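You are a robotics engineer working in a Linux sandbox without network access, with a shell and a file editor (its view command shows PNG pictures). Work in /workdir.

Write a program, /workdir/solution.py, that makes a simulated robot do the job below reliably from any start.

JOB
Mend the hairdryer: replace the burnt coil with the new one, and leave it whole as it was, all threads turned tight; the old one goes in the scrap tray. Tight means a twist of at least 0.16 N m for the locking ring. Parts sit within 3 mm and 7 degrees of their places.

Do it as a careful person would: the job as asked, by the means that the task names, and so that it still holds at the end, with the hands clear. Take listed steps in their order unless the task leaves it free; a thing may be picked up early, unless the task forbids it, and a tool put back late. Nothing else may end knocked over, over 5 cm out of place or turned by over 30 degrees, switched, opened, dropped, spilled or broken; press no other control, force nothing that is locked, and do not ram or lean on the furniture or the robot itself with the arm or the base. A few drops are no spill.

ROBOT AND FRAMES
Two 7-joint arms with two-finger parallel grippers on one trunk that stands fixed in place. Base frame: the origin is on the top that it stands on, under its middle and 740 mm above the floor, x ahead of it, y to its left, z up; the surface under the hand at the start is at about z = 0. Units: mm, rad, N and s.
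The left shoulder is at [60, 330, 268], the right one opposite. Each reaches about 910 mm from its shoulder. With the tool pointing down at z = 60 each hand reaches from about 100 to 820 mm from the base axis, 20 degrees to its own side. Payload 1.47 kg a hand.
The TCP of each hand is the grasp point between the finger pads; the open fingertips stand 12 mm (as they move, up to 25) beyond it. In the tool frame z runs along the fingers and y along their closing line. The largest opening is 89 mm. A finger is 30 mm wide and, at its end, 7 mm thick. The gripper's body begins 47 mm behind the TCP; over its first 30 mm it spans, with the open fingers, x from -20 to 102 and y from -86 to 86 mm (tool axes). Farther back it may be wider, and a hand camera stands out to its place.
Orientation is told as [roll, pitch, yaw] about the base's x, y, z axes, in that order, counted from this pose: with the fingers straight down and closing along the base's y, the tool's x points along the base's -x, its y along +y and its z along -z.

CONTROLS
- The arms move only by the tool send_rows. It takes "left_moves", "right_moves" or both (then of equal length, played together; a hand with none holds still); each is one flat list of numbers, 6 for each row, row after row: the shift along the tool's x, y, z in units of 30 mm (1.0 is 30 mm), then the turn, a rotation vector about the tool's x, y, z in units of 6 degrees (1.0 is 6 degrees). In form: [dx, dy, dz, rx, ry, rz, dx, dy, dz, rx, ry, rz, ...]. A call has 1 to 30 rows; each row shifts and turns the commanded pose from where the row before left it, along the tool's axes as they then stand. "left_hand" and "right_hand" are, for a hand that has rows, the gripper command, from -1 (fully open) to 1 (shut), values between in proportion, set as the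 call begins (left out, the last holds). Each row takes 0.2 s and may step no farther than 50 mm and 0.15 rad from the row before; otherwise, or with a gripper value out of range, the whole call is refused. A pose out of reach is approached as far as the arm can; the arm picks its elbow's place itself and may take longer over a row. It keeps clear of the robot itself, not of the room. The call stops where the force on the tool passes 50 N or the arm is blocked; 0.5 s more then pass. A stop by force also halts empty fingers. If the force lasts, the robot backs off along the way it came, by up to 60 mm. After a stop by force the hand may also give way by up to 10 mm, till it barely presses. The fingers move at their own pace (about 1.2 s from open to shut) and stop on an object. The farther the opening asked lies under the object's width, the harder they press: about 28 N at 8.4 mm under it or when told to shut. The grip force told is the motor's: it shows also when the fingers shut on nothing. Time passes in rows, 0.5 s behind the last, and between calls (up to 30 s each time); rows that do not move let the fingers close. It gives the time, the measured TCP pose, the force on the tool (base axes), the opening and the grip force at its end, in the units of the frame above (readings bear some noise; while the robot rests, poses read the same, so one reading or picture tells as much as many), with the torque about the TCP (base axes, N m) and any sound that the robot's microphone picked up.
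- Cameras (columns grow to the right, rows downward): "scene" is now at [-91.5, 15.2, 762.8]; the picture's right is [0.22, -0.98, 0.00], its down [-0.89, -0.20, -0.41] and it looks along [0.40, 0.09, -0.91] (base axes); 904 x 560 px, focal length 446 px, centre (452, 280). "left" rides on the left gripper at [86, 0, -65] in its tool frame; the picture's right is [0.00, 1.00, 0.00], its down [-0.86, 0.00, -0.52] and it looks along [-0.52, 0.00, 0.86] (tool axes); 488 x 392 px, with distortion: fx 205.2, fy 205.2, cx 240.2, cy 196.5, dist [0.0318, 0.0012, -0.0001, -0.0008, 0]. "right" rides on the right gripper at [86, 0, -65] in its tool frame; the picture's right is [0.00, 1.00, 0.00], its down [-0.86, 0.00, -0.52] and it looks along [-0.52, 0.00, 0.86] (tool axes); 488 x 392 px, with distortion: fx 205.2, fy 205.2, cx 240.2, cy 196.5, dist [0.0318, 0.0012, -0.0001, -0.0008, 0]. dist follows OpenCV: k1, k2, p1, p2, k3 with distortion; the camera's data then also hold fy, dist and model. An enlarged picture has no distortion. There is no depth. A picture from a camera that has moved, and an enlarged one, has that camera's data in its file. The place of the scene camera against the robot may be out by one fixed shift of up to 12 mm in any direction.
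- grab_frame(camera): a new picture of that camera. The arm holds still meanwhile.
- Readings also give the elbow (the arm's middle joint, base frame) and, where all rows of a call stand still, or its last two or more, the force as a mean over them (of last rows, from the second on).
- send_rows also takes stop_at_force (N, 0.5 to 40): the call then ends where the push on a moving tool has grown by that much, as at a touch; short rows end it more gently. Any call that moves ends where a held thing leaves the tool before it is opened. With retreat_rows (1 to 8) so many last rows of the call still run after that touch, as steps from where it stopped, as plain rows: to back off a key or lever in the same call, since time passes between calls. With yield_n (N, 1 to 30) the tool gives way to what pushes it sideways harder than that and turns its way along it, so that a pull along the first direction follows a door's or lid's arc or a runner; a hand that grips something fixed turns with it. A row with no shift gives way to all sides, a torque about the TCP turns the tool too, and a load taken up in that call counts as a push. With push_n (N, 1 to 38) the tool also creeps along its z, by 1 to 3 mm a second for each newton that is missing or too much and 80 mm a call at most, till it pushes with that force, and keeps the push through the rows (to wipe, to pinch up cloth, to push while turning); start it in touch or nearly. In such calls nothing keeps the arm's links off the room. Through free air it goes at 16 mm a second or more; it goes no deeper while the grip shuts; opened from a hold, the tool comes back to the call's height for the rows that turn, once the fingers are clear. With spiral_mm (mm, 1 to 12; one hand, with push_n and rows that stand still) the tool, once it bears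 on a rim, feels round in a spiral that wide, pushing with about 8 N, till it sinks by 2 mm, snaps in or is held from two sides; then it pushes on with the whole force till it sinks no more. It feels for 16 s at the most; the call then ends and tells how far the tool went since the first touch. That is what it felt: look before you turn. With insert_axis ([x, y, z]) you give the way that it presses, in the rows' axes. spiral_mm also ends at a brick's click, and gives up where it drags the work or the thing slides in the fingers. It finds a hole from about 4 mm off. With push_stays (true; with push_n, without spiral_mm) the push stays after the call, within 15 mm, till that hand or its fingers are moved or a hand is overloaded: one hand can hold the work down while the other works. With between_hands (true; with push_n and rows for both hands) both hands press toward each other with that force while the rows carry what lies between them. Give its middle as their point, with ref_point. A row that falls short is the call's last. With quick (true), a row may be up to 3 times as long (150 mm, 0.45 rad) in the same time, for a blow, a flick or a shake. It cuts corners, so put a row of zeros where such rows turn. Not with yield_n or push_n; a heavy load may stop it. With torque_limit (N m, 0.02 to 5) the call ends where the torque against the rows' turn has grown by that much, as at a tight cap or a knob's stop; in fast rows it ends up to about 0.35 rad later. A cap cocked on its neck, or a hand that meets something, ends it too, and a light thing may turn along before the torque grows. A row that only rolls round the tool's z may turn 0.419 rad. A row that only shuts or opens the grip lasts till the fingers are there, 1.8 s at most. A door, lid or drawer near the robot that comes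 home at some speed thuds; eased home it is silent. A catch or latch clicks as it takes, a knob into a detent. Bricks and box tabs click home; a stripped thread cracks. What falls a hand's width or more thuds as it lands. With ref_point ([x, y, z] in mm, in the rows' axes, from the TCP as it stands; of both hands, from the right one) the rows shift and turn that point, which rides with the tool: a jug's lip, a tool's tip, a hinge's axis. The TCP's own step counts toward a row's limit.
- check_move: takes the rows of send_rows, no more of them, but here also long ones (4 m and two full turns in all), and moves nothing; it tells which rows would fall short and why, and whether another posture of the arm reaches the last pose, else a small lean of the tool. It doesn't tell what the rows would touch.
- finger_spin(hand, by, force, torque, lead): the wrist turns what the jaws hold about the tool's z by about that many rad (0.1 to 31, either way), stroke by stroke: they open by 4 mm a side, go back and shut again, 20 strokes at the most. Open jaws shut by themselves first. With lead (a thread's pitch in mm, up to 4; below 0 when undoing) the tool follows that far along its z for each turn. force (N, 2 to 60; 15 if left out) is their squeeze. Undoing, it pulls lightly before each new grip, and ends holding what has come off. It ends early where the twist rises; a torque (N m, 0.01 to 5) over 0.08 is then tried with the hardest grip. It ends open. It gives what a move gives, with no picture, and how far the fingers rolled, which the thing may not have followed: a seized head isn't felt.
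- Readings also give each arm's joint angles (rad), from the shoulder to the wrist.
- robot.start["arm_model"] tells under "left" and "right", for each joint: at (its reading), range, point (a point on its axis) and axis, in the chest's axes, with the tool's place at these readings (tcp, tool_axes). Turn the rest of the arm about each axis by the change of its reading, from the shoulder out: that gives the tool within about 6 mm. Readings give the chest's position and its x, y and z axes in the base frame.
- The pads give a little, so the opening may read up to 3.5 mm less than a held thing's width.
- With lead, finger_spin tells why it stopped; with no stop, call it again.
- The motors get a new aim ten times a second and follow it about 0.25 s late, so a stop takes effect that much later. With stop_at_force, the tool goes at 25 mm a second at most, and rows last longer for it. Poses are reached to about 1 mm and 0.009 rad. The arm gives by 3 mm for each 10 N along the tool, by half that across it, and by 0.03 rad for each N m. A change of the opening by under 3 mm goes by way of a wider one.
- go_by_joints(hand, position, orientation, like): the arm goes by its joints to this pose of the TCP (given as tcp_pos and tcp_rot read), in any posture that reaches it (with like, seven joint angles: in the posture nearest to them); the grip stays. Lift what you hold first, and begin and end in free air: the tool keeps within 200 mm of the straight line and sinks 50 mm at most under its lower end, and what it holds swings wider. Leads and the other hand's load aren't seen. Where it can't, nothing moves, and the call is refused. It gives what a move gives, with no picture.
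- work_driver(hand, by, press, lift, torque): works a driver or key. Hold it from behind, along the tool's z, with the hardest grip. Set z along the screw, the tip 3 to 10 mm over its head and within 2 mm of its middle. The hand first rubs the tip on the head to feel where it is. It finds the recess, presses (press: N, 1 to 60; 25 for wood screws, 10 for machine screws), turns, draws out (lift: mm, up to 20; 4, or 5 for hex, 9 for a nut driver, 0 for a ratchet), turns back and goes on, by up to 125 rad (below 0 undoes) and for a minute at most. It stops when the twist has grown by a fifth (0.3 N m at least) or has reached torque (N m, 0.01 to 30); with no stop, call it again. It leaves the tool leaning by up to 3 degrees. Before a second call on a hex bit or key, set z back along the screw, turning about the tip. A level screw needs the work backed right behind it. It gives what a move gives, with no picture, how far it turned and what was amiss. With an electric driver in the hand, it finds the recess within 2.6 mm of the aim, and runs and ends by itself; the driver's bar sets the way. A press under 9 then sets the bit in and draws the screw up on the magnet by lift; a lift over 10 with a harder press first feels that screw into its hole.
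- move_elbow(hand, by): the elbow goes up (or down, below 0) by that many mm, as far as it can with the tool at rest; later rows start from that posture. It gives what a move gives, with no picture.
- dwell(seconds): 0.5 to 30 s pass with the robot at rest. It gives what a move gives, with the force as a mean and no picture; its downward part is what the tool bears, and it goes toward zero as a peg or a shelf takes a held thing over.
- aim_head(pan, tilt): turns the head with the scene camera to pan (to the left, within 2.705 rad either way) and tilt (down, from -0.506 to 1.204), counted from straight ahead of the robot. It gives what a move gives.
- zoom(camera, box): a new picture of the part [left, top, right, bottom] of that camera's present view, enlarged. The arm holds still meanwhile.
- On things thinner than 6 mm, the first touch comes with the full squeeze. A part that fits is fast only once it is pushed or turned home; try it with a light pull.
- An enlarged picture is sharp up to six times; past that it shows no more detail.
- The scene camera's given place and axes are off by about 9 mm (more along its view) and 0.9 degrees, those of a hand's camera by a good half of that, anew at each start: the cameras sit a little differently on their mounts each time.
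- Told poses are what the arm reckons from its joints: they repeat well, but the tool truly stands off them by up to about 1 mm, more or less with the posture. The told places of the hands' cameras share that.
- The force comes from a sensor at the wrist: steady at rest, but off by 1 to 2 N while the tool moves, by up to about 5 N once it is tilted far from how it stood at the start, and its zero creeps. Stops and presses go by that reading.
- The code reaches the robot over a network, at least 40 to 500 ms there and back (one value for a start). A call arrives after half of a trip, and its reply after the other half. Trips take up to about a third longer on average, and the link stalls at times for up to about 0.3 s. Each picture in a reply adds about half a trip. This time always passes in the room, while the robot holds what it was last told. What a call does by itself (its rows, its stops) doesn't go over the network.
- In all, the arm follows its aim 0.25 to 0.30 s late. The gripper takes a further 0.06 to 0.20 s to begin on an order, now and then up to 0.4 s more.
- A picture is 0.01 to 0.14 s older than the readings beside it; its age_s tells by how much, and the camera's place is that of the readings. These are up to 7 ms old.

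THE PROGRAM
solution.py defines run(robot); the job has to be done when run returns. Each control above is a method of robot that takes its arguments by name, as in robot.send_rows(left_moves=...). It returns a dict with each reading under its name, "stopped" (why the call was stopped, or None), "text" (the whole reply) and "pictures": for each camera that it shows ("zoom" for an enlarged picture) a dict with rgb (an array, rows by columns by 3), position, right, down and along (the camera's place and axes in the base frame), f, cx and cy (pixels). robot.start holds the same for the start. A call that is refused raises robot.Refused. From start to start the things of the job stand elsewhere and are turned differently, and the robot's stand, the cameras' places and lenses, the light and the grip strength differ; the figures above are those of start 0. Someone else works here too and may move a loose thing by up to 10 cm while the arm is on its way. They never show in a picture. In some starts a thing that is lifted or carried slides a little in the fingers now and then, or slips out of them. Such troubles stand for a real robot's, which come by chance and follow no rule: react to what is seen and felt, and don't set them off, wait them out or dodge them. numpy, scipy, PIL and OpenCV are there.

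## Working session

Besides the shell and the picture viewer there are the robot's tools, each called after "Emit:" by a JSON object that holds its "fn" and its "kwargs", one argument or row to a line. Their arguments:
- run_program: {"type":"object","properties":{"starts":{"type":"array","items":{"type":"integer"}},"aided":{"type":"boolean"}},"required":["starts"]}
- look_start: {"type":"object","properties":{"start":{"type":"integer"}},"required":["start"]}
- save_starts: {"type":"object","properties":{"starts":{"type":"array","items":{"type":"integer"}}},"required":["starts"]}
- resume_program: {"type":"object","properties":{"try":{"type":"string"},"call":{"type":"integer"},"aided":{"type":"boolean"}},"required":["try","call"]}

Start 0 reads:
clock: 0.0
left_tcp_pos: [436.2, 470.1, 306.8]
left_tcp_rot: [0.002, -0.002, -0.002]
left_wrist_force: [0.0, 0.0, 0.0]
left_ft_torque: [0.0, 0.0, 0.0]
left_finger_gap: 88.8
left_grasp_force: 0.1
left_joint angles: [-0.469, -0.267, 0.099, 2.091, 0.026, 1.314, 2.759]
left_elbow: [37.9, 313.2, 564.0]
right_tcp_pos: [387.6, 55.9, 333.2]
right_tcp_rot: [0.0, 0.0, 0.0]
right_wrist_force: [0.0, 0.0, 0.0]
right_ft_torque: [0.0, 0.0, 0.0]
right_finger_gap: 88.8
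right_grasp_force: 0.1
right_joint angles: [0.784, 0.094, 0.089, 1.627, -0.009, 1.421, -2.269]
right_elbow: [113.0, -269.9, 554.9]
chest position: [-0.1, 0.0, 268.3]
chest axes: [[1.0, -0.0002, 0.0], [0.0002, 1.0, 0.0], [0.0, 0.0, 1.0]]
head pan, tilt: [0.218, 1.145]
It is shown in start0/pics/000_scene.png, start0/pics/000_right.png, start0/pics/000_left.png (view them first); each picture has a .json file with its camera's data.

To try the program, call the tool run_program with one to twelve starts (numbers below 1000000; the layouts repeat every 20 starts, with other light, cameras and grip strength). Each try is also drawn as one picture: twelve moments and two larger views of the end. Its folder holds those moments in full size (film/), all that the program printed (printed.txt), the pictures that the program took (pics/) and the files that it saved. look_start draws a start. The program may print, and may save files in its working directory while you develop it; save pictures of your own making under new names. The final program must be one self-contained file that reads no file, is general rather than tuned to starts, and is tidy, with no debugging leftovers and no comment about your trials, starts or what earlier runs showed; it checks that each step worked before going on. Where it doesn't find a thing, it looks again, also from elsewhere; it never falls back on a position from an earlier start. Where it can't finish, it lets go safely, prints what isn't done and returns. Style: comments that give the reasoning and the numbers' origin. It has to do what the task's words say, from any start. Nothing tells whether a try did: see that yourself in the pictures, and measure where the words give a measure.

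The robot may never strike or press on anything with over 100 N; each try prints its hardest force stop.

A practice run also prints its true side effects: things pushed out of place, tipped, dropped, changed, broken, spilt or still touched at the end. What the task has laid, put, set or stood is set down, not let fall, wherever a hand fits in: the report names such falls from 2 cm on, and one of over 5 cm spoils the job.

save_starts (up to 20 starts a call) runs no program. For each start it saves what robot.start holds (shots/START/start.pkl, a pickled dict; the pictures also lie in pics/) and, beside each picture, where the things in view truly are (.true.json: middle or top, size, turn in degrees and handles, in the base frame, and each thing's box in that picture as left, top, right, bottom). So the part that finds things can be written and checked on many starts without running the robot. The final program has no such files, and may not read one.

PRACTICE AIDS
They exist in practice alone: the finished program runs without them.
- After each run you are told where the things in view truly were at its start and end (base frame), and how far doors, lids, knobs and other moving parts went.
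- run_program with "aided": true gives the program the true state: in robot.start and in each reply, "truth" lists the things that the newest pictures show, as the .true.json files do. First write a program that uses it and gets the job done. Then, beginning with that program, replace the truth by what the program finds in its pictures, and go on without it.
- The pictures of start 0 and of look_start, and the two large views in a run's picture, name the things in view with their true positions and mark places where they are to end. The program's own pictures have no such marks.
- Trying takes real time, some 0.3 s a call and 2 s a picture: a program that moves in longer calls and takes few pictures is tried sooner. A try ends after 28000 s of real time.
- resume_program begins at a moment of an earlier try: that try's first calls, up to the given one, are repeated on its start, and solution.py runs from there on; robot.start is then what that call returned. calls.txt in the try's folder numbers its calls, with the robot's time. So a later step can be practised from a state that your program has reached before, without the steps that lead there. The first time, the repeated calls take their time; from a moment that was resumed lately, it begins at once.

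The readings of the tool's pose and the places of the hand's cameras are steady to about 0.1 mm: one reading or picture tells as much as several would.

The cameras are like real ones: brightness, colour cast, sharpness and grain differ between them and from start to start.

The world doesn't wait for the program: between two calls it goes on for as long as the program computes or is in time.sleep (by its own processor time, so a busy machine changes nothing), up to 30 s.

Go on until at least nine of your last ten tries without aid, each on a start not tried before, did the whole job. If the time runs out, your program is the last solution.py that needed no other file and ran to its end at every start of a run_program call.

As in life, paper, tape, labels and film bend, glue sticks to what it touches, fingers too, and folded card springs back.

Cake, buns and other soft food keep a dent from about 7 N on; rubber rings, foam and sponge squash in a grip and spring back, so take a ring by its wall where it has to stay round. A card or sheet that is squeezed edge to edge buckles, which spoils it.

```bash
cd /workdir; ls -laR . | head -50; cat start0/pics/*.json; nproc; free -g; python3 -c "import cv2, scipy, numpy; print(cv2.__version__, scipy.__version__, numpy.__version__)"
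```

```text
.:
total 16
drwxr-xr-x  4 agent agent 4096 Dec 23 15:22 .
drwxr-xr-x 22 root  root  4096 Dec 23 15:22 ..
drwxr-xr-x  2 agent agent 4096 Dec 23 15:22 pics
drwxr-xr-x  3 agent agent 4096 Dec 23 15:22 start0

./pics:
total 8
drwxr-xr-x 2 agent agent 4096 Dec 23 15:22 .
drwxr-xr-x 4 agent agent 4096 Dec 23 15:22 ..

./start0:
total 12
drwxr-xr-x 3 agent agent 4096 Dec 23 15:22 .
drwxr-xr-x 4 agent agent 4096 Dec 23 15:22 ..
drwxr-xr-x 2 agent agent 4096 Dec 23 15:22 pics

./start0/pics:
total 1168
drwxr-xr-x 2 agent agent   4096 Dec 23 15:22 .
drwxr-xr-x 3 agent agent   4096 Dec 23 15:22 ..
-rw-r--r-- 1 agent agent    268 Jan  1  1970 000_left.json
-rw-r--r-- 1 agent agent 238279 Jan  1  1970 000_left.png
-rw-r--r-- 1 agent agent    269 Jan  1  1970 000_right.json
-rw-r--r-- 1 agent agent 266799 Jan  1  1970 000_right.png
-rw-r--r-- 1 agent agent    193 Jan  1  1970 000_scene.json
-rw-r--r-- 1 agent agent 663094 Jan  1  1970 000_scene.png
{"position": [349.9, 469.8, 372.0], "right": [0.0008, 1.0, 0.0025], "down": [0.8544, -0.002, 0.5195], "along": [0.5195, 0.0017, -0.8544], "f": 205.2, "cx": 240.2, "cy": 196.5, "fy": 205.2, "dist": [0.0318, 0.0012, -0.0001, -0.0008, 0], "model": "radial", "age_s": 0.1}{"position": [302.1, 54.5, 398.3], "right": [-0.001, 1.0, 0.0005], "down": [0.8558, 0.0005, 0.5174], "along": [0.5174, 0.0009, -0.8558], "f": 205.2, "cx": 240.2, "cy": 196.5, "fy": 205.2, "dist": [0.0318, 0.0012, -0.0001, -0.0008, 0], "model": "radial", "age_s": 0.099}{"position": [-91.5, 15.2, 762.8], "right": [0.2164, -0.9763, 0.0], "down": [-0.8892, -0.1971, -0.413], "along": [0.4032, 0.0893, -0.9107], "f": 446.4, "cx": 452.0, "cy": 280.0, "age_s": 0.112}2
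               total        used        free      shared  buff/cache   available
Mem:               3           0           3           0           0           3
Swap:              0           0           0
4.12.0 1.16.1 2.3.5
```

View /workdir/start0/pics/000_scene.png

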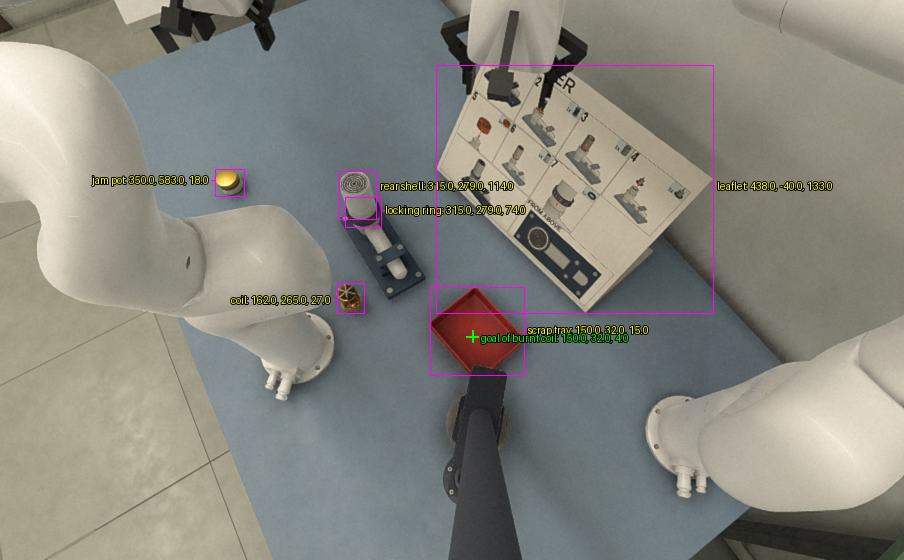

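View /workdir/start0/pics/000_right.png

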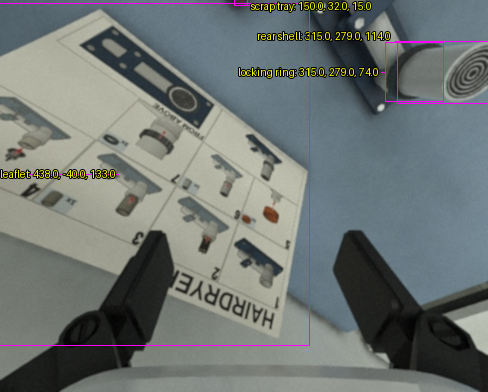

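View /workdir/start0/pics/000_left.png

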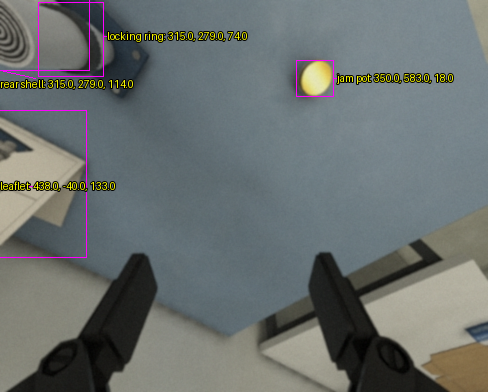

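Emit:
{"fn": "save_starts", "kwargs": {
  "starts": [0,1,2,3,4,5,6,7,8,9,10,11,12,13,14,15,16,17,18,19]
}}

```text
shots/0: start.pkl, pics/000_scene.true.json, pics/000_right.true.json, pics/000_left.true.json
shots/1: start.pkl, pics/000_scene.true.json, pics/000_right.true.json, pics/000_left.true.json
shots/2: start.pkl, pics/000_scene.true.json, pics/000_right.true.json, pics/000_left.true.json
shots/3: start.pkl, pics/000_scene.true.json, pics/000_right.true.json, pics/000_left.true.json
shots/4: start.pkl, pics/000_scene.true.json, pics/000_right.true.json, pics/000_left.true.json
shots/5: start.pkl, pics/000_scene.true.json, pics/000_right.true.json, pics/000_left.true.json
shots/6: start.pkl, pics/000_scene.true.json, pics/000_right.true.json, pics/000_left.true.json
shots/7: start.pkl, pics/000_scene.true.json, pics/000_right.true.json, pics/000_left.true.json
shots/8: start.pkl, pics/000_scene.true.json, pics/000_right.true.json, pics/000_left.true.json
shots/9: start.pkl, pics/000_scene.true.json, pics/000_right.true.json, pics/000_left.true.json
shots/10: start.pkl, pics/000_scene.true.json, pics/000_right.true.json, pics/000_left.true.json
shots/11: start.pkl, pics/000_scene.true.json, pics/000_right.true.json, pics/000_left.true.json
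shots/12: start.pkl, pics/000_scene.true.json, pics/000_right.true.json, pics/000_left.true.json
shots/13: start.pkl, pics/000_scene.true.json, pics/000_right.true.json, pics/000_left.true.json
shots/14: start.pkl, pics/000_scene.true.json, pics/000_right.true.json, pics/000_left.true.json
shots/15: start.pkl, pics/000_scene.true.json, pics/000_right.true.json, pics/000_left.true.json
shots/16: start.pkl, pics/000_scene.true.json, pics/000_right.true.json, pics/000_left.true.json
shots/17: start.pkl, pics/000_scene.true.json, pics/000_right.true.json, pics/000_left.true.json
shots/18: start.pkl, pics/000_scene.true.json, pics/000_right.true.json, pics/000_left.true.json
shots/19: start.pkl, pics/000_scene.true.json, pics/000_right.true.json, pics/000_left.true.json
```

```bash
cd /workdir; ls -R shots | head -40; cat shots/0/pics/*scene*.true.json; python3 -c "
import pickle
s=pickle.load(open('shots/0/start.pkl','rb'))
for k,v in s.items():
    if k=='pictures':
        for c,p in v.items(): print(c,{a:(b if a!='rgb' else b.shape) for a,b in p.items()})
    else: print(k,repr(v))
"
```

```text
shots:
0
1
10
11
12
13
14
15
16
17
18
19
2
3
4
5
6
7
8
9

shots/0:
pics
start.pkl

shots/0/pics:
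000_left.json
000_left.png
000_left.true.json
000_right.json
000_right.png
000_right.true.json
000_scene.json
000_scene.png
000_scene.true.json

shots/1:
pics
start.pkl
{"time_s": 0.0, "things": [{"name": "coil", "centre": [162.0, 265.0, 27.0], "size": [41.0, 41.0, 54.0], "yaw": -152.0, "tilt": 0, "foot_top_z": [0.0, 54.0], "box": [337, 283, 364, 313]}, {"name": "rear shell", "centre": [315.0, 279.0, 114.0], "size": [54.0, 54.0, 78.0], "yaw": -135.0, "tilt": 0, "foot_top_z": [75.0, 153.0], "box": [339, 171, 376, 219]}, {"name": "locking ring", "centre": [315.0, 279.0, 74.0], "size": [62.0, 62.0, 17.0], "yaw": -135.0, "tilt": 0, "foot_top_z": [65.0, 82.0], "box": [345, 197, 381, 227]}, {"name": "scrap", "top": [150.0, 32.0, 4.0], "size": [124.0, 104.0], "yaw": 53.0}, {"name": "leaflet", "centre": [438.0, -40.0, 133.0], "size": [420.0, 193.0, 265.0], "yaw": -127.0, "tilt": 0, "foot_top_z": [0.0, 265.0], "box": [436, 65, 713, 313]}, {"name": "jam pot", "centre": [350.0, 583.0, 18.0], "size": [43.0, 43.0, 35.0], "yaw": -149.0, "tilt": 0, "foot_top_z": [0.0, 35.0], "box": [215, 169, 244, 196]}, {"name": "scrap tray", "centre": [150.0, 32.0, 15.0], "size": [130.0, 110.0, 30.0], "yaw": 53.0, "tilt": 0, "foot_top_z": [0.0, 30.0], "box": [430, 287, 524, 375]}]}stopped None
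text 'clock: 0.0\nleft_tcp_pos: [436.2, 470.1, 306.8]\nleft_tcp_rot: [0.002, -0.002, -0.002]\nleft_wrist_force: [0.0, 0.0, 0.0]\nleft_ft_torque: [0.0, 0.0, 0.0]\nleft_finger_gap: 88.8\nleft_grasp_force: 0.1\nleft_joint angles: [-0.469, -0.267, 0.099, 2.091, 0.026, 1.314, 2.759]\nleft_elbow: [37.9, 313.2, 564.0]\nright_tcp_pos: [387.6, 55.9, 333.2]\nright_tcp_rot: [0.0, 0.0, 0.0]\nright_wrist_force: [0.0, 0.0, 0.0]\nright_ft_torque: [0.0, 0.0, 0.0]\nright_finger_gap: 88.8\nright_grasp_force: 0.1\nright_joint angles: [0.784, 0.094, 0.089, 1.627, -0.009, 1.421, -2.269]\nright_elbow: [113.0, -269.9, 554.9]\nchest position: [-0.1, 0.0, 268.3]\nchest axes: [[1.0, -0.0002, 0.0], [0.0002, 1.0, 0.0], [0.0, 0.0, 1.0]]\nhead pan, tilt: [0.218, 1.145]'
clock 0.0
left_tcp_pos [436.2, 470.1, 306.8]
left_tcp_rot [0.002, -0.002, -0.002]
left_wrist_force [0.0, 0.0, 0.0]
left_ft_torque [0.0, 0.0, 0.0]
left_finger_gap 88.8
left_grasp_force 0.1
left_joint angles [-0.469, -0.267, 0.099, 2.091, 0.026, 1.314, 2.759]
left_elbow [37.9, 313.2, 564.0]
right_tcp_pos [387.6, 55.9, 333.2]
right_tcp_rot [0.0, 0.0, 0.0]
right_wrist_force [0.0, 0.0, 0.0]
right_ft_torque [0.0, 0.0, 0.0]
right_finger_gap 88.8
right_grasp_force 0.1
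right_joint angles [0.784, 0.094, 0.089, 1.627, -0.009, 1.421, -2.269]
right_elbow [113.0, -269.9, 554.9]
chest position [-0.1, 0.0, 268.3]
chest axes [[1.0, -0.0002, 0.0], [0.0002, 1.0, 0.0], [0.0, 0.0, 1.0]]
head pan, tilt [0.218, 1.145]
scene {'position': array([-91.5,  15.2, 762.8]), 'right': array([ 0.2164, -0.9763,  0.    ]), 'down': array([-0.8892, -0.1971, -0.413 ]), 'along': array([ 0.4032,  0.0893, -0.9107]), 'f': 446.4, 'cx': 452.0, 'cy': 280.0, 'age_s': 0.112, 'rgb': (560, 904, 3)}
right {'position': array([302.1,  54.5, 398.3]), 'right': array([-1.e-03,  1.e+00,  5.e-04]), 'down': array([8.558e-01, 5.000e-04, 5.174e-01]), 'along': array([ 0.5174,  0.0009, -0.8558]), 'f': 205.2, 'cx': 240.2, 'cy': 196.5, 'fy': 205.2, 'dist': array([ 0.0318,  0.0012, -0.0001, -0.0008,  0.    ]), 'model': 'radial', 'age_s': 0.099, 'rgb': (392, 488, 3)}
left {'position': array([349.9, 469.8, 372. ]), 'right': array([8.0e-04, 1.0e+00, 2.5e-03]), 'down': array([ 0.8544, -0.002 ,  0.5195]), 'along': array([ 0.5195,  0.0017, -0.8544]), 'f': 205.2, 'cx': 240.2, 'cy': 196.5, 'fy': 205.2, 'dist': array([ 0.0318,  0.0012, -0.0001, -0.0008,  0.    ]), 'model': 'radial', 'age_s': 0.1, 'rgb': (392, 488, 3)}
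arm_model {'left': {'at': [-0.46914, -0.26704, 0.09896, 2.09021, 0.02583, 1.31423, 2.76006], 'range': [[-3.05433, 3.05433], [-2.02458, 2.05949], [-3.05433, 3.05433], [-0.05236, 3.15905], [-3.05433, 3.05433], [-1.65806, 3.10669], [-3.05433, 3.05433]], 'point': [[60.0, 330.0, 0.0], [60.0, 330.0, 0.0], [-9.0, 295.0, 282.7], [38.3, 313.2, 296.4], [365.0, 441.6, 285.5], [365.0, 441.6, 285.5], [435.8, 470.0, 188.7]], 'axis': [[0.0, 0.0, -1.0], [-0.4521, 0.892, 0.0], [0.2354, 0.1193, -0.9646], [-0.3649, 0.9307, 0.0261], [-0.8988, -0.3594, 0.2509], [-0.3711, 0.9286, 0.001], [-0.0024, -0.0021, 1.0]], 'slides': [False, False, False, False, False, False, False], 'tcp': [436.2, 470.3, 38.9], 'tool_axes': [[-1.0, 0.0014, -0.0024], [0.0014, 1.0, 0.0021], [0.0024, 0.0021, -1.0]]}, 'right': {'at': [0.78365, 0.09477, 0.08901, 1.62682, -0.0082, 1.42052, -2.2684], 'range': [[-3.05433, 3.05433], [-2.02458, 2.05949], [-3.05433, 3.05433], [-0.05236, 3.15905], [-3.05433, 3.05433], [-1.65806, 3.10669], [-3.05433, 3.05433]], 'point': [[60.0, -330.0, 0.0], [60.0, -330.0, 0.0], [79.7, -310.4, 291.7], [113.2, -270.4, 286.8], [338.6, -2.3, 312.1], [338.6, -2.3, 312.1], [387.4, 56.0, 215.0]], 'axis': [[0.0, 0.0, 1.0], [-0.7059, 0.7084, 0.0], [0.0671, 0.0668, 0.9955], [-0.7658, 0.6431, 0.0084], [0.6348, 0.758, -0.1499], [-0.7666, 0.6421, 0.0002], [-0.0003, 0.0, -1.0]], 'slides': [False, False, False, False, False, False, False], 'tcp': [387.4, 56.0, 65.3], 'tool_axes': [[-1.0, -0.0004, 0.0003], [-0.0004, 1.0, 0.0], [-0.0003, 0.0, -1.0]]}}
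```

```bash
cd /workdir; python3 -c "
import pickle,json,glob
import numpy as np, cv2
for i in range(20):
    s=pickle.load(open(f'shots/{i}/start.pkl','rb'))
    T={}
    for f in glob.glob(f'shots/{i}/pics/*.true.json'):
        for t in json.load(open(f))['things']: T[t['name']]=t
    print(i,'L',s['left_tcp_pos'],s['left_tcp_rot'],'R',s['right_tcp_pos'],s['right_tcp_rot'],s['head pan, tilt'], s['chest position'])
    for n,t in sorted(T.items()):
        if n!='scrap': print('    ',n,t.get('centre',t.get('top')),t['size'],t['yaw'])
ims=[cv2.imread(f'shots/{i}/pics/000_scene.png') for i in range(20)]
for k in range(0,20,4):
    cv2.imwrite(f'pics/m{k}.png',np.vstack([np.hstack(ims[k:k+2]),np.hstack(ims[k+2:k+4])]))
"
cat > solution.py <<'E'
def run(robot):
    r=robot.zoom(camera='scene',box=[430,60,720,320])
    r=robot.zoom(camera='scene',box=[320,160,440,320])
    print(r['text'])
    import numpy as np
    # right hand away
    r=robot.send_rows(right_moves=[0,-1.5,-0.5,0,0,0]*8)
    print(r['text'])
    r=robot.grab_frame(camera='scene')
    for b in ([440,60,590,190],[520,80,670,210],[570,130,720,260],[440,130,590,260],[500,180,650,310]):
        r=robot.zoom(camera='scene',box=b)
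    print(r['text'], {k:v for k,v in r['pictures']['zoom'].items() if k!='rgb'}, r['pictures']['zoom']['rgb'].shape)
E
```

```text
0 L [436.2, 470.1, 306.8] [0.002, -0.002, -0.002] R [387.6, 55.9, 333.2] [0.0, 0.0, 0.0] [0.218, 1.145] [-0.1, 0.0, 268.3]
     coil [162.0, 265.0, 27.0] [41.0, 41.0, 54.0] -152.0
     jam pot [350.0, 583.0, 18.0] [43.0, 43.0, 35.0] -149.0
     leaflet [438.0, -40.0, 133.0] [420.0, 193.0, 265.0] -127.0
     locking ring [315.0, 279.0, 74.0] [62.0, 62.0, 17.0] -135.0
     rear shell [315.0, 279.0, 114.0] [54.0, 54.0, 78.0] -135.0
     scrap tray [150.0, 32.0, 15.0] [130.0, 110.0, 30.0] 53.0
1 L [389.5, 490.1, 379.7] [0.0, 0.0, -0.002] R [389.8, -35.2, 295.8] [0.0, 0.0, 0.0] [0.304, 1.112] [-0.1, -0.0, 267.9]
     coil [91.0, 150.0, 27.0] [41.0, 41.0, 54.0] -108.0
     jam pot [385.0, 477.0, 18.0] [43.0, 43.0, 35.0] -149.0
     leaflet [562.0, -34.0, 133.0] [420.0, 193.0, 265.0] -135.0
     locking ring [350.0, 173.0, 74.0] [62.0, 62.0, 17.0] -135.0
     rear shell [350.0, 173.0, 114.0] [54.0, 54.0, 78.0] -135.0
     scrap tray [235.0, -58.0, 15.0] [130.0, 110.0, 30.0] -25.0
2 L [343.6, 405.5, 351.6] [0.0, 0.0, 0.0] R [495.0, 14.8, 304.0] [0.0, -0.002, 0.0] [0.33, 1.026] [0.0, 0.0, 268.0]
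     coil [221.0, 133.0, 27.0] [41.0, 41.0, 54.0] -88.0
     jam pot [456.0, 548.0, 18.0] [43.0, 43.0, 35.0] -149.0
     leaflet [511.0, -63.0, 133.0] [420.0, 193.0, 265.0] -132.0
     locking ring [421.0, 244.0, 74.0] [62.0, 62.0, 17.0] -135.0
     rear shell [421.0, 244.0, 114.0] [54.0, 54.0, 78.0] -135.0
     scrap tray [305.0, 16.0, 15.0] [130.0, 110.0, 30.0] 150.0
3 L [456.4, 341.6, 283.7] [0.0, 0.0, 0.0] R [388.7, -48.9, 337.5] [0.0, 0.0, -0.002] [0.236, 1.126] [-0.1, -0.0, 268.0]
     coil [278.0, 34.0, 27.0] [41.0, 41.0, 54.0] 180.0
     jam pot [421.0, 513.0, 18.0] [43.0, 43.0, 35.0] -149.0
     leaflet [588.0, -21.0, 133.0] [420.0, 193.0, 265.0] -148.0
     locking ring [385.0, 209.0, 74.0] [62.0, 62.0, 17.0] -135.0
     rear shell [385.0, 209.0, 114.0] [54.0, 54.0, 78.0] -135.0
     scrap tray [166.0, -110.0, 15.0] [130.0, 110.0, 30.0] -135.0
4 L [427.8, 469.2, 328.7] [0.0, 0.0, 0.0] R [389.8, 35.1, 347.6] [0.0, 0.0, 0.0] [-0.021, 1.15] [-0.0, -0.1, 267.9]
     coil [247.0, 193.0, 27.0] [41.0, 41.0, 54.0] 3.0
     jam pot [385.0, 477.0, 18.0] [43.0, 43.0, 35.0] -148.0
     leaflet [529.0, 16.0, 133.0] [420.0, 193.0, 265.0] -150.0
     locking ring [350.0, 173.0, 74.0] [62.0, 62.0, 17.0] -135.0
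     rear shell [350.0, 173.0, 114.0] [54.0, 54.0, 78.0] -135.0
     scrap tray [153.0, -96.0, 15.0] [130.0, 110.0, 30.0] -144.0
5 L [431.2, 474.0, 292.8] [0.0, 0.0, 0.0] R [461.9, 28.3, 312.1] [0.0, 0.0, 0.0] [0.318, 1.11] [0.0, -0.1, 268.0]
     coil [169.0, 255.0, 27.0] [41.0, 41.0, 54.0] 132.0
     jam pot [385.0, 477.0, 18.0] [43.0, 43.0, 35.0] -149.0
     leaflet [581.0, 79.0, 133.0] [420.0, 193.0, 265.0] -142.0
     locking ring [350.0, 173.0, 74.0] [62.0, 62.0, 17.0] -135.0
     rear shell [350.0, 173.0, 114.0] [54.0, 54.0, 78.0] -135.0
6 L [457.0, 408.8, 283.9] [0.0, 0.0, 0.0] R [462.3, -19.0, 356.7] [0.0, 0.0, 0.0] [0.291, 1.087] [-0.0, -0.0, 268.1]
     coil [187.0, 110.0, 27.0] [41.0, 41.0, 54.0] 132.0
     jam pot [456.0, 548.0, 18.0] [43.0, 43.0, 35.0] -149.0
     leaflet [552.0, -12.0, 133.0] [420.0, 193.0, 265.0] -137.0
     locking ring [421.0, 244.0, 74.0] [62.0, 62.0, 17.0] -135.0
     rear shell [421.0, 244.0, 114.0] [54.0, 54.0, 78.0] -135.0
     scrap tray [202.0, -74.0, 15.0] [130.0, 110.0, 30.0] -135.0
7 L [354.6, 399.0, 340.2] [0.0, 0.0, 0.0] R [462.1, -23.7, 377.3] [0.0, 0.0, 0.0] [0.002, 1.11] [0.1, -0.2, 268.1]
     coil [263.0, 186.0, 27.0] [41.0, 41.0, 54.0] -51.0
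     jam pot [421.0, 513.0, 18.0] [43.0, 43.0, 35.0] -149.0
     leaflet [476.0, -91.0, 133.0] [420.0, 193.0, 265.0] -132.0
     locking ring [385.0, 209.0, 74.0] [62.0, 62.0, 17.0] -135.0
     rear shell [385.0, 209.0, 114.0] [54.0, 54.0, 78.0] -135.0
8 L [389.1, 509.3, 284.4] [0.0, 0.0, 0.001] R [536.7, 0.8, 287.2] [0.002, -0.002, -0.002] [0.236, 1.082] [-0.0, 0.0, 268.0]
     coil [200.0, 126.0, 27.0] [41.0, 41.0, 54.0] -122.0
     jam pot [456.0, 548.0, 18.0] [43.0, 43.0, 35.0] -149.0
     leaflet [510.0, -51.0, 133.0] [420.0, 193.0, 265.0] -144.0
     locking ring [421.0, 244.0, 74.0] [62.0, 62.0, 17.0] -135.0
     rear shell [421.0, 244.0, 114.0] [54.0, 54.0, 78.0] -135.0
     scrap tray [202.0, -74.0, 15.0] [130.0, 110.0, 30.0] -135.0
9 L [363.4, 286.3, 374.3] [0.0, 0.0, -0.002] R [381.1, -89.4, 293.4] [0.0, 0.0, 0.0] [-0.173, 1.159] [-0.0, -0.3, 268.1]
     coil [375.0, -10.0, 27.0] [41.0, 41.0, 54.0] 11.0
     jam pot [385.0, 477.0, 18.0] [43.0, 43.0, 35.0] -149.0
     leaflet [510.0, -178.0, 133.0] [420.0, 193.0, 265.0] -135.0
     locking ring [350.0, 173.0, 74.0] [62.0, 62.0, 17.0] -135.0
     rear shell [350.0, 173.0, 114.0] [54.0, 54.0, 78.0] -135.0
     scrap tray [131.0, -145.0, 15.0] [130.0, 110.0, 30.0] -135.0
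10 L [359.6, 542.2, 389.5] [0.0, 0.0, 0.0] R [316.0, 52.2, 377.3] [0.0, 0.0, 0.0] [0.119, 1.22] [0.1, -0.0, 267.9]
     coil [183.0, 216.0, 27.0] [41.0, 41.0, 54.0] 111.0
     jam pot [315.0, 477.0, 18.0] [43.0, 43.0, 35.0] -149.0
     leaflet [507.0, 84.0, 133.0] [420.0, 193.0, 265.0] -124.0
     locking ring [279.0, 173.0, 74.0] [62.0, 62.0, 17.0] -135.0
     rear shell [279.0, 173.0, 114.0] [54.0, 54.0, 78.0] -135.0
11 L [305.1, 395.5, 385.4] [-0.002, 0.003, -0.004] R [390.3, 34.0, 290.3] [0.0, 0.0, 0.0] [0.093, 1.108] [0.1, 0.1, 268.1]
     coil [356.0, 107.0, 27.0] [41.0, 41.0, 54.0] -141.0
     jam pot [385.0, 548.0, 18.0] [43.0, 43.0, 35.0] -149.0
     leaflet [599.0, 62.0, 133.0] [420.0, 193.0, 265.0] -130.0
     locking ring [350.0, 244.0, 74.0] [62.0, 62.0, 17.0] -135.0
     rear shell [350.0, 244.0, 114.0] [54.0, 54.0, 78.0] -135.0
     scrap tray [218.0, 7.0, 15.0] [130.0, 110.0, 30.0] 152.0
12 L [384.2, 370.9, 284.9] [0.0, 0.0, 0.0] R [491.4, 0.8, 321.1] [0.0, 0.0, 0.0] [0.171, 1.18] [0.1, -0.1, 268.1]
     coil [85.0, 58.0, 27.0] [41.0, 41.0, 54.0] 129.0
     jam pot [350.0, 513.0, 18.0] [43.0, 43.0, 35.0] -149.0
     leaflet [523.0, -37.0, 133.0] [420.0, 193.0, 265.0] -148.0
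     locking ring [315.0, 209.0, 74.0] [62.0, 62.0, 17.0] -135.0
     rear shell [315.0, 209.0, 114.0] [54.0, 54.0, 78.0] -135.0
13 L [354.1, 533.8, 389.1] [0.0, 0.0, 0.0] R [462.2, 12.0, 340.6] [0.0, 0.0, 0.002] [0.072, 1.15] [-0.1, 0.1, 267.9]
     coil [152.0, 260.0, 27.0] [41.0, 41.0, 54.0] -101.0
     jam pot [315.0, 477.0, 18.0] [43.0, 43.0, 35.0] -148.0
     leaflet [541.0, 58.0, 133.0] [420.0, 193.0, 265.0] -131.0
     locking ring [279.0, 173.0, 74.0] [62.0, 62.0, 17.0] -135.0
     rear shell [279.0, 173.0, 114.0] [54.0, 54.0, 78.0] -135.0
14 L [380.2, 450.2, 331.8] [0.002, -0.002, 0.0] R [461.6, 25.3, 347.8] [0.0, 0.0, 0.0] [-0.152, 1.208] [0.1, -0.0, 267.8]
     coil [97.0, 65.0, 27.0] [41.0, 41.0, 54.0] -53.0
     jam pot [315.0, 477.0, 18.0] [43.0, 43.0, 35.0] -149.0
     leaflet [466.0, 20.0, 133.0] [420.0, 193.0, 265.0] -141.0
     locking ring [279.0, 173.0, 74.0] [62.0, 62.0, 17.0] -135.0
     rear shell [279.0, 173.0, 114.0] [54.0, 54.0, 78.0] -135.0
15 L [343.3, 310.1, 335.0] [0.0, -0.002, -0.002] R [462.9, 4.0, 301.6] [0.0, 0.0, 0.0] [-0.321, 1.201] [-0.3, -0.1, 268.0]
     coil [212.0, 197.0, 27.0] [41.0, 41.0, 54.0] 174.0
     jam pot [315.0, 407.0, 18.0] [43.0, 43.0, 35.0] -149.0
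     leaflet [512.0, -43.0, 133.0] [420.0, 193.0, 265.0] -118.0
     locking ring [279.0, 102.0, 74.0] [62.0, 62.0, 17.0] -135.0
     rear shell [279.0, 102.0, 114.0] [54.0, 54.0, 78.0] -135.0
16 L [362.1, 392.5, 318.8] [0.0, 0.0, -0.002] R [462.4, 12.1, 352.7] [0.0, -0.002, 0.002] [-0.047, 1.103] [-0.0, -0.0, 268.0]
     coil [230.0, 141.0, 27.0] [41.0, 41.0, 54.0] -175.0
     jam pot [456.0, 548.0, 18.0] [43.0, 43.0, 35.0] -149.0
     leaflet [528.0, -5.0, 133.0] [420.0, 193.0, 265.0] -136.0
     locking ring [421.0, 244.0, 74.0] [62.0, 62.0, 17.0] -135.0
     rear shell [421.0, 244.0, 114.0] [54.0, 54.0, 78.0] -135.0
     scrap tray [202.0, -74.0, 15.0] [130.0, 110.0, 30.0] -135.0
17 L [379.8, 409.4, 362.4] [0.0, 0.0, 0.0] R [384.4, 73.5, 324.0] [0.0, 0.0, 0.0] [0.075, 1.218] [0.1, 0.1, 268.1]
     coil [26.0, 135.0, 27.0] [41.0, 41.0, 54.0] 143.0
     jam pot [315.0, 477.0, 18.0] [43.0, 43.0, 35.0] -149.0
     leaflet [538.0, 17.0, 133.0] [420.0, 193.0, 265.0] -136.0
     locking ring [279.0, 173.0, 74.0] [62.0, 62.0, 17.0] -135.0
     rear shell [279.0, 173.0, 114.0] [54.0, 54.0, 78.0] -135.0
18 L [313.9, 234.2, 379.5] [0.0, 0.0, -0.001] R [384.3, -76.2, 289.4] [0.0, 0.0, 0.0] [-0.211, 1.162] [0.2, -0.1, 268.0]
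     coil [364.0, 24.0, 27.0] [41.0, 41.0, 54.0] -15.0
     jam pot [385.0, 477.0, 18.0] [43.0, 43.0, 35.0] -149.0
     leaflet [640.0, 7.0, 133.0] [420.0, 193.0, 265.0] -141.0
     locking ring [350.0, 173.0, 74.0] [62.0, 62.0, 17.0] -135.0
     rear shell [350.0, 173.0, 114.0] [54.0, 54.0, 78.0] -135.0
     scrap tray [131.0, -145.0, 15.0] [130.0, 110.0, 30.0] -135.0
19 L [450.0, 288.5, 296.9] [0.0, 0.0, 0.002] R [388.8, -44.6, 300.8] [-0.001, -0.002, 0.0] [-0.178, 1.168] [-0.1, -0.1, 268.0]
     coil [206.0, 16.0, 27.0] [41.0, 41.0, 54.0] 99.0
     jam pot [385.0, 477.0, 18.0] [43.0, 43.0, 35.0] -149.0
     leaflet [619.0, 38.0, 133.0] [420.0, 193.0, 265.0] -152.0
     locking ring [350.0, 173.0, 74.0] [62.0, 62.0, 17.0] -135.0
     rear shell [350.0, 173.0, 114.0] [54.0, 54.0, 78.0] -135.0
     scrap tray [131.0, -145.0, 15.0] [130.0, 110.0, 30.0] -135.0
```

Emit:
{"fn": "run_program", "kwargs": {
  "starts": [0],
  "aided": true
}}

```text
start 0: the program ran to its end; ended at 7 s after 9 calls; force stops 1, the hardest at 58 N; side effects: none; picture: runs/002_start0/film.png
truly, at the start (base frame, mm): coil middle [162.0, 265.0, 27.0], turned -152.0 degrees; rear shell middle [315.0, 279.0, 114.0], turned -135.0 degrees; locking ring middle [315.0, 279.0, 74.0], turned -135.0 degrees; scrap top [150.0, 32.0, 4.0], turned 53.0 degrees; leaflet middle [438.0, -40.0, 133.0], turned -127.0 degrees; jam pot middle [350.0, 583.0, 18.0], turned -149.0 degrees; scrap tray middle [150.0, 32.0, 15.0], turned 53.0 degrees
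truly, at the end (base frame, mm): coil middle [162.0, 265.0, 27.0], turned -152.0 degrees; rear shell middle [315.0, 279.0, 114.0], turned -135.0 degrees; locking ring middle [315.0, 279.0, 74.0], turned -135.0 degrees; scrap top [150.0, 32.0, 4.0], turned 53.0 degrees; jam pot middle [350.0, 583.0, 18.0], turned -149.0 degrees; leaflet middle [438.0, -40.0, 133.0], turned -127.0 degrees
3.50 times; it has an f, cx and cy of its own
clock: 3.6
left_tcp_pos: [436.3, 469.9, 306.7]
left_tcp_rot: [0.002, -0.002, -0.002]
left_wrist_force: [-0.1, -0.1, 0.0]
left_ft_torque: [0.02, -0.02, 0.0]
left_finger_gap: 88.8
left_grasp_force: 0.0
left_joint angles: [-0.469, -0.267, 0.099, 2.091, 0.026, 1.314, 2.759]
left_elbow: [39.0, 313.0, 563.8]
right_tcp_pos: [379.7, -266.3, 446.5]
right_tcp_rot: [-0.042, -0.021, 0.027]
right_wrist_force: [-0.9, 0.5, 0.2]
right_ft_torque: [-0.02, -0.06, -0.01]
right_finger_gap: 86.8
right_grasp_force: 2.2
right_joint angles: [0.548, -0.45, -0.209, 1.829, -0.14, 1.747, -2.834]
right_elbow: [-4.1, -382.1, 554.1]
right joints allow a turn about the tool's z of: [6.283, -1.396]
chest position: [-0.1, -0.1, 268.3]
chest axes: [[1.0, -0.0002, 0.0001], [0.0002, 1.0, 0.0], [0.0, 0.0, 1.0]]
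head pan, tilt: [0.218, 1.145]
stops so far: 1, the hardest at 58 N
stopped in row 8 (right hand): the force on the tool passed its limit at 58 N (the readings are from after the stop); the commanded pose is now the measured one
4.31 times; it has an f, cx and cy of its own {'position': array([-91.5,  15.2, 762.7]), 'right': array([ 0.2166, -0.9763,  0.    ]), 'down': array([-0.8891, -0.1972, -0.413 ]), 'along': array([ 0.4032,  0.0894, -0.9107]), 'f': 1923.1, 'cx': -77.8, 'cy': 430.8, 'age_s': 0.095} (560, 904, 3)
```

View /workdir/runs/002_start0/film.png

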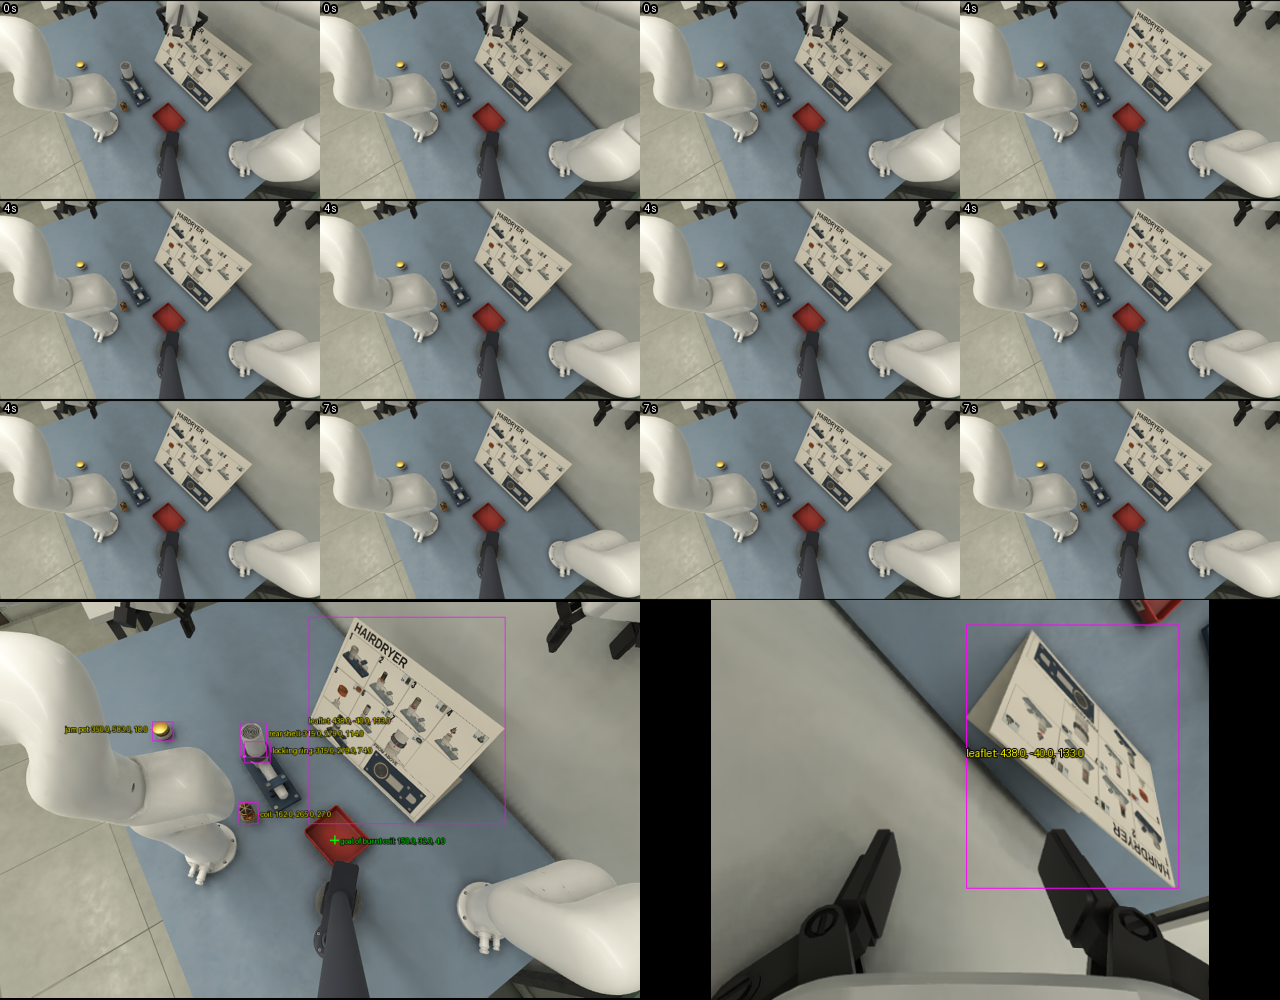

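```bash
cd /workdir; ls -R runs/002_start0; cat runs/002_start0/calls.txt; head -c 1500 runs/002_start0/printed.txt
```

```text
runs/002_start0:
calls.txt
film
film.png
pics
printed.txt
solution.py

runs/002_start0/film:
00_0s.png
01_0s.png
02_0s.png
03_4s.png
04_4s.png
05_4s.png
06_4s.png
07_4s.png
08_4s.png
09_7s.png
10_7s.png
11_7s.png

runs/002_start0/pics:
000_left.json
000_left.png
000_right.json
000_right.png
000_scene.json
000_scene.png
001_zoom.json
001_zoom.png
002_zoom.json
002_zoom.png
004_scene.json
004_scene.png
005_zoom.json
005_zoom.png
006_zoom.json
006_zoom.png
007_zoom.json
007_zoom.png
008_zoom.json
008_zoom.png
009_zoom.json
009_zoom.png
1 0.3 s zoom
2 0.7 s zoom
3 3.6 s send_rows
4 3.9 s grab_frame
5 4.4 s zoom
6 4.8 s zoom
7 5.3 s zoom
8 5.9 s zoom
9 6.4 s zoom
3.50 times; it has an f, cx and cy of its own
clock: 3.6
left_tcp_pos: [436.3, 469.9, 306.7]
left_tcp_rot: [0.002, -0.002, -0.002]
left_wrist_force: [-0.1, -0.1, 0.0]
left_ft_torque: [0.02, -0.02, 0.0]
left_finger_gap: 88.8
left_grasp_force: 0.0
left_joint angles: [-0.469, -0.267, 0.099, 2.091, 0.026, 1.314, 2.759]
left_elbow: [39.0, 313.0, 563.8]
right_tcp_pos: [379.7, -266.3, 446.5]
right_tcp_rot: [-0.042, -0.021, 0.027]
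right_wrist_force: [-0.9, 0.5, 0.2]
right_ft_torque: [-0.02, -0.06, -0.01]
right_finger_gap: 86.8
right_grasp_force: 2.2
right_joint angles: [0.548, -0.45, -0.209, 1.829, -0.14, 1.747, -2.834]
right_elbow: [-4.1, -382.1, 554.1]
right joints allow a turn about the tool's z of: [6.283, -1.396]
chest position: [-0.1, -0.1, 268.3]
chest axes: [[1.0, -0.0002, 0.0001], [0.0002, 1.0, 0.0], [0.0, 0.0, 1.0]]
head pan, tilt: [0.218, 1.145]
stops so far: 1, the hardest at 58 N
stopped in row 8 (right hand): the force on the tool passed its limit at 58 N (the readings are from after the stop); the commanded pose is now the measured one
4.31 times; it has an f, cx and cy of its own {'position': array([-91.5,  15.2, 762.7]), 'right': array([ 0.2166, -0.9763,  0.    ]), 'down': array([-0.8891, -0.1972, -0.413 ]), 'along': array([ 0.4032,  0.0894, -0.9107]), 'f': 1923.1, 'cx': -77.8, 'cy': 430.8, 'age_s': 0.095} (560, 904, 3)
```

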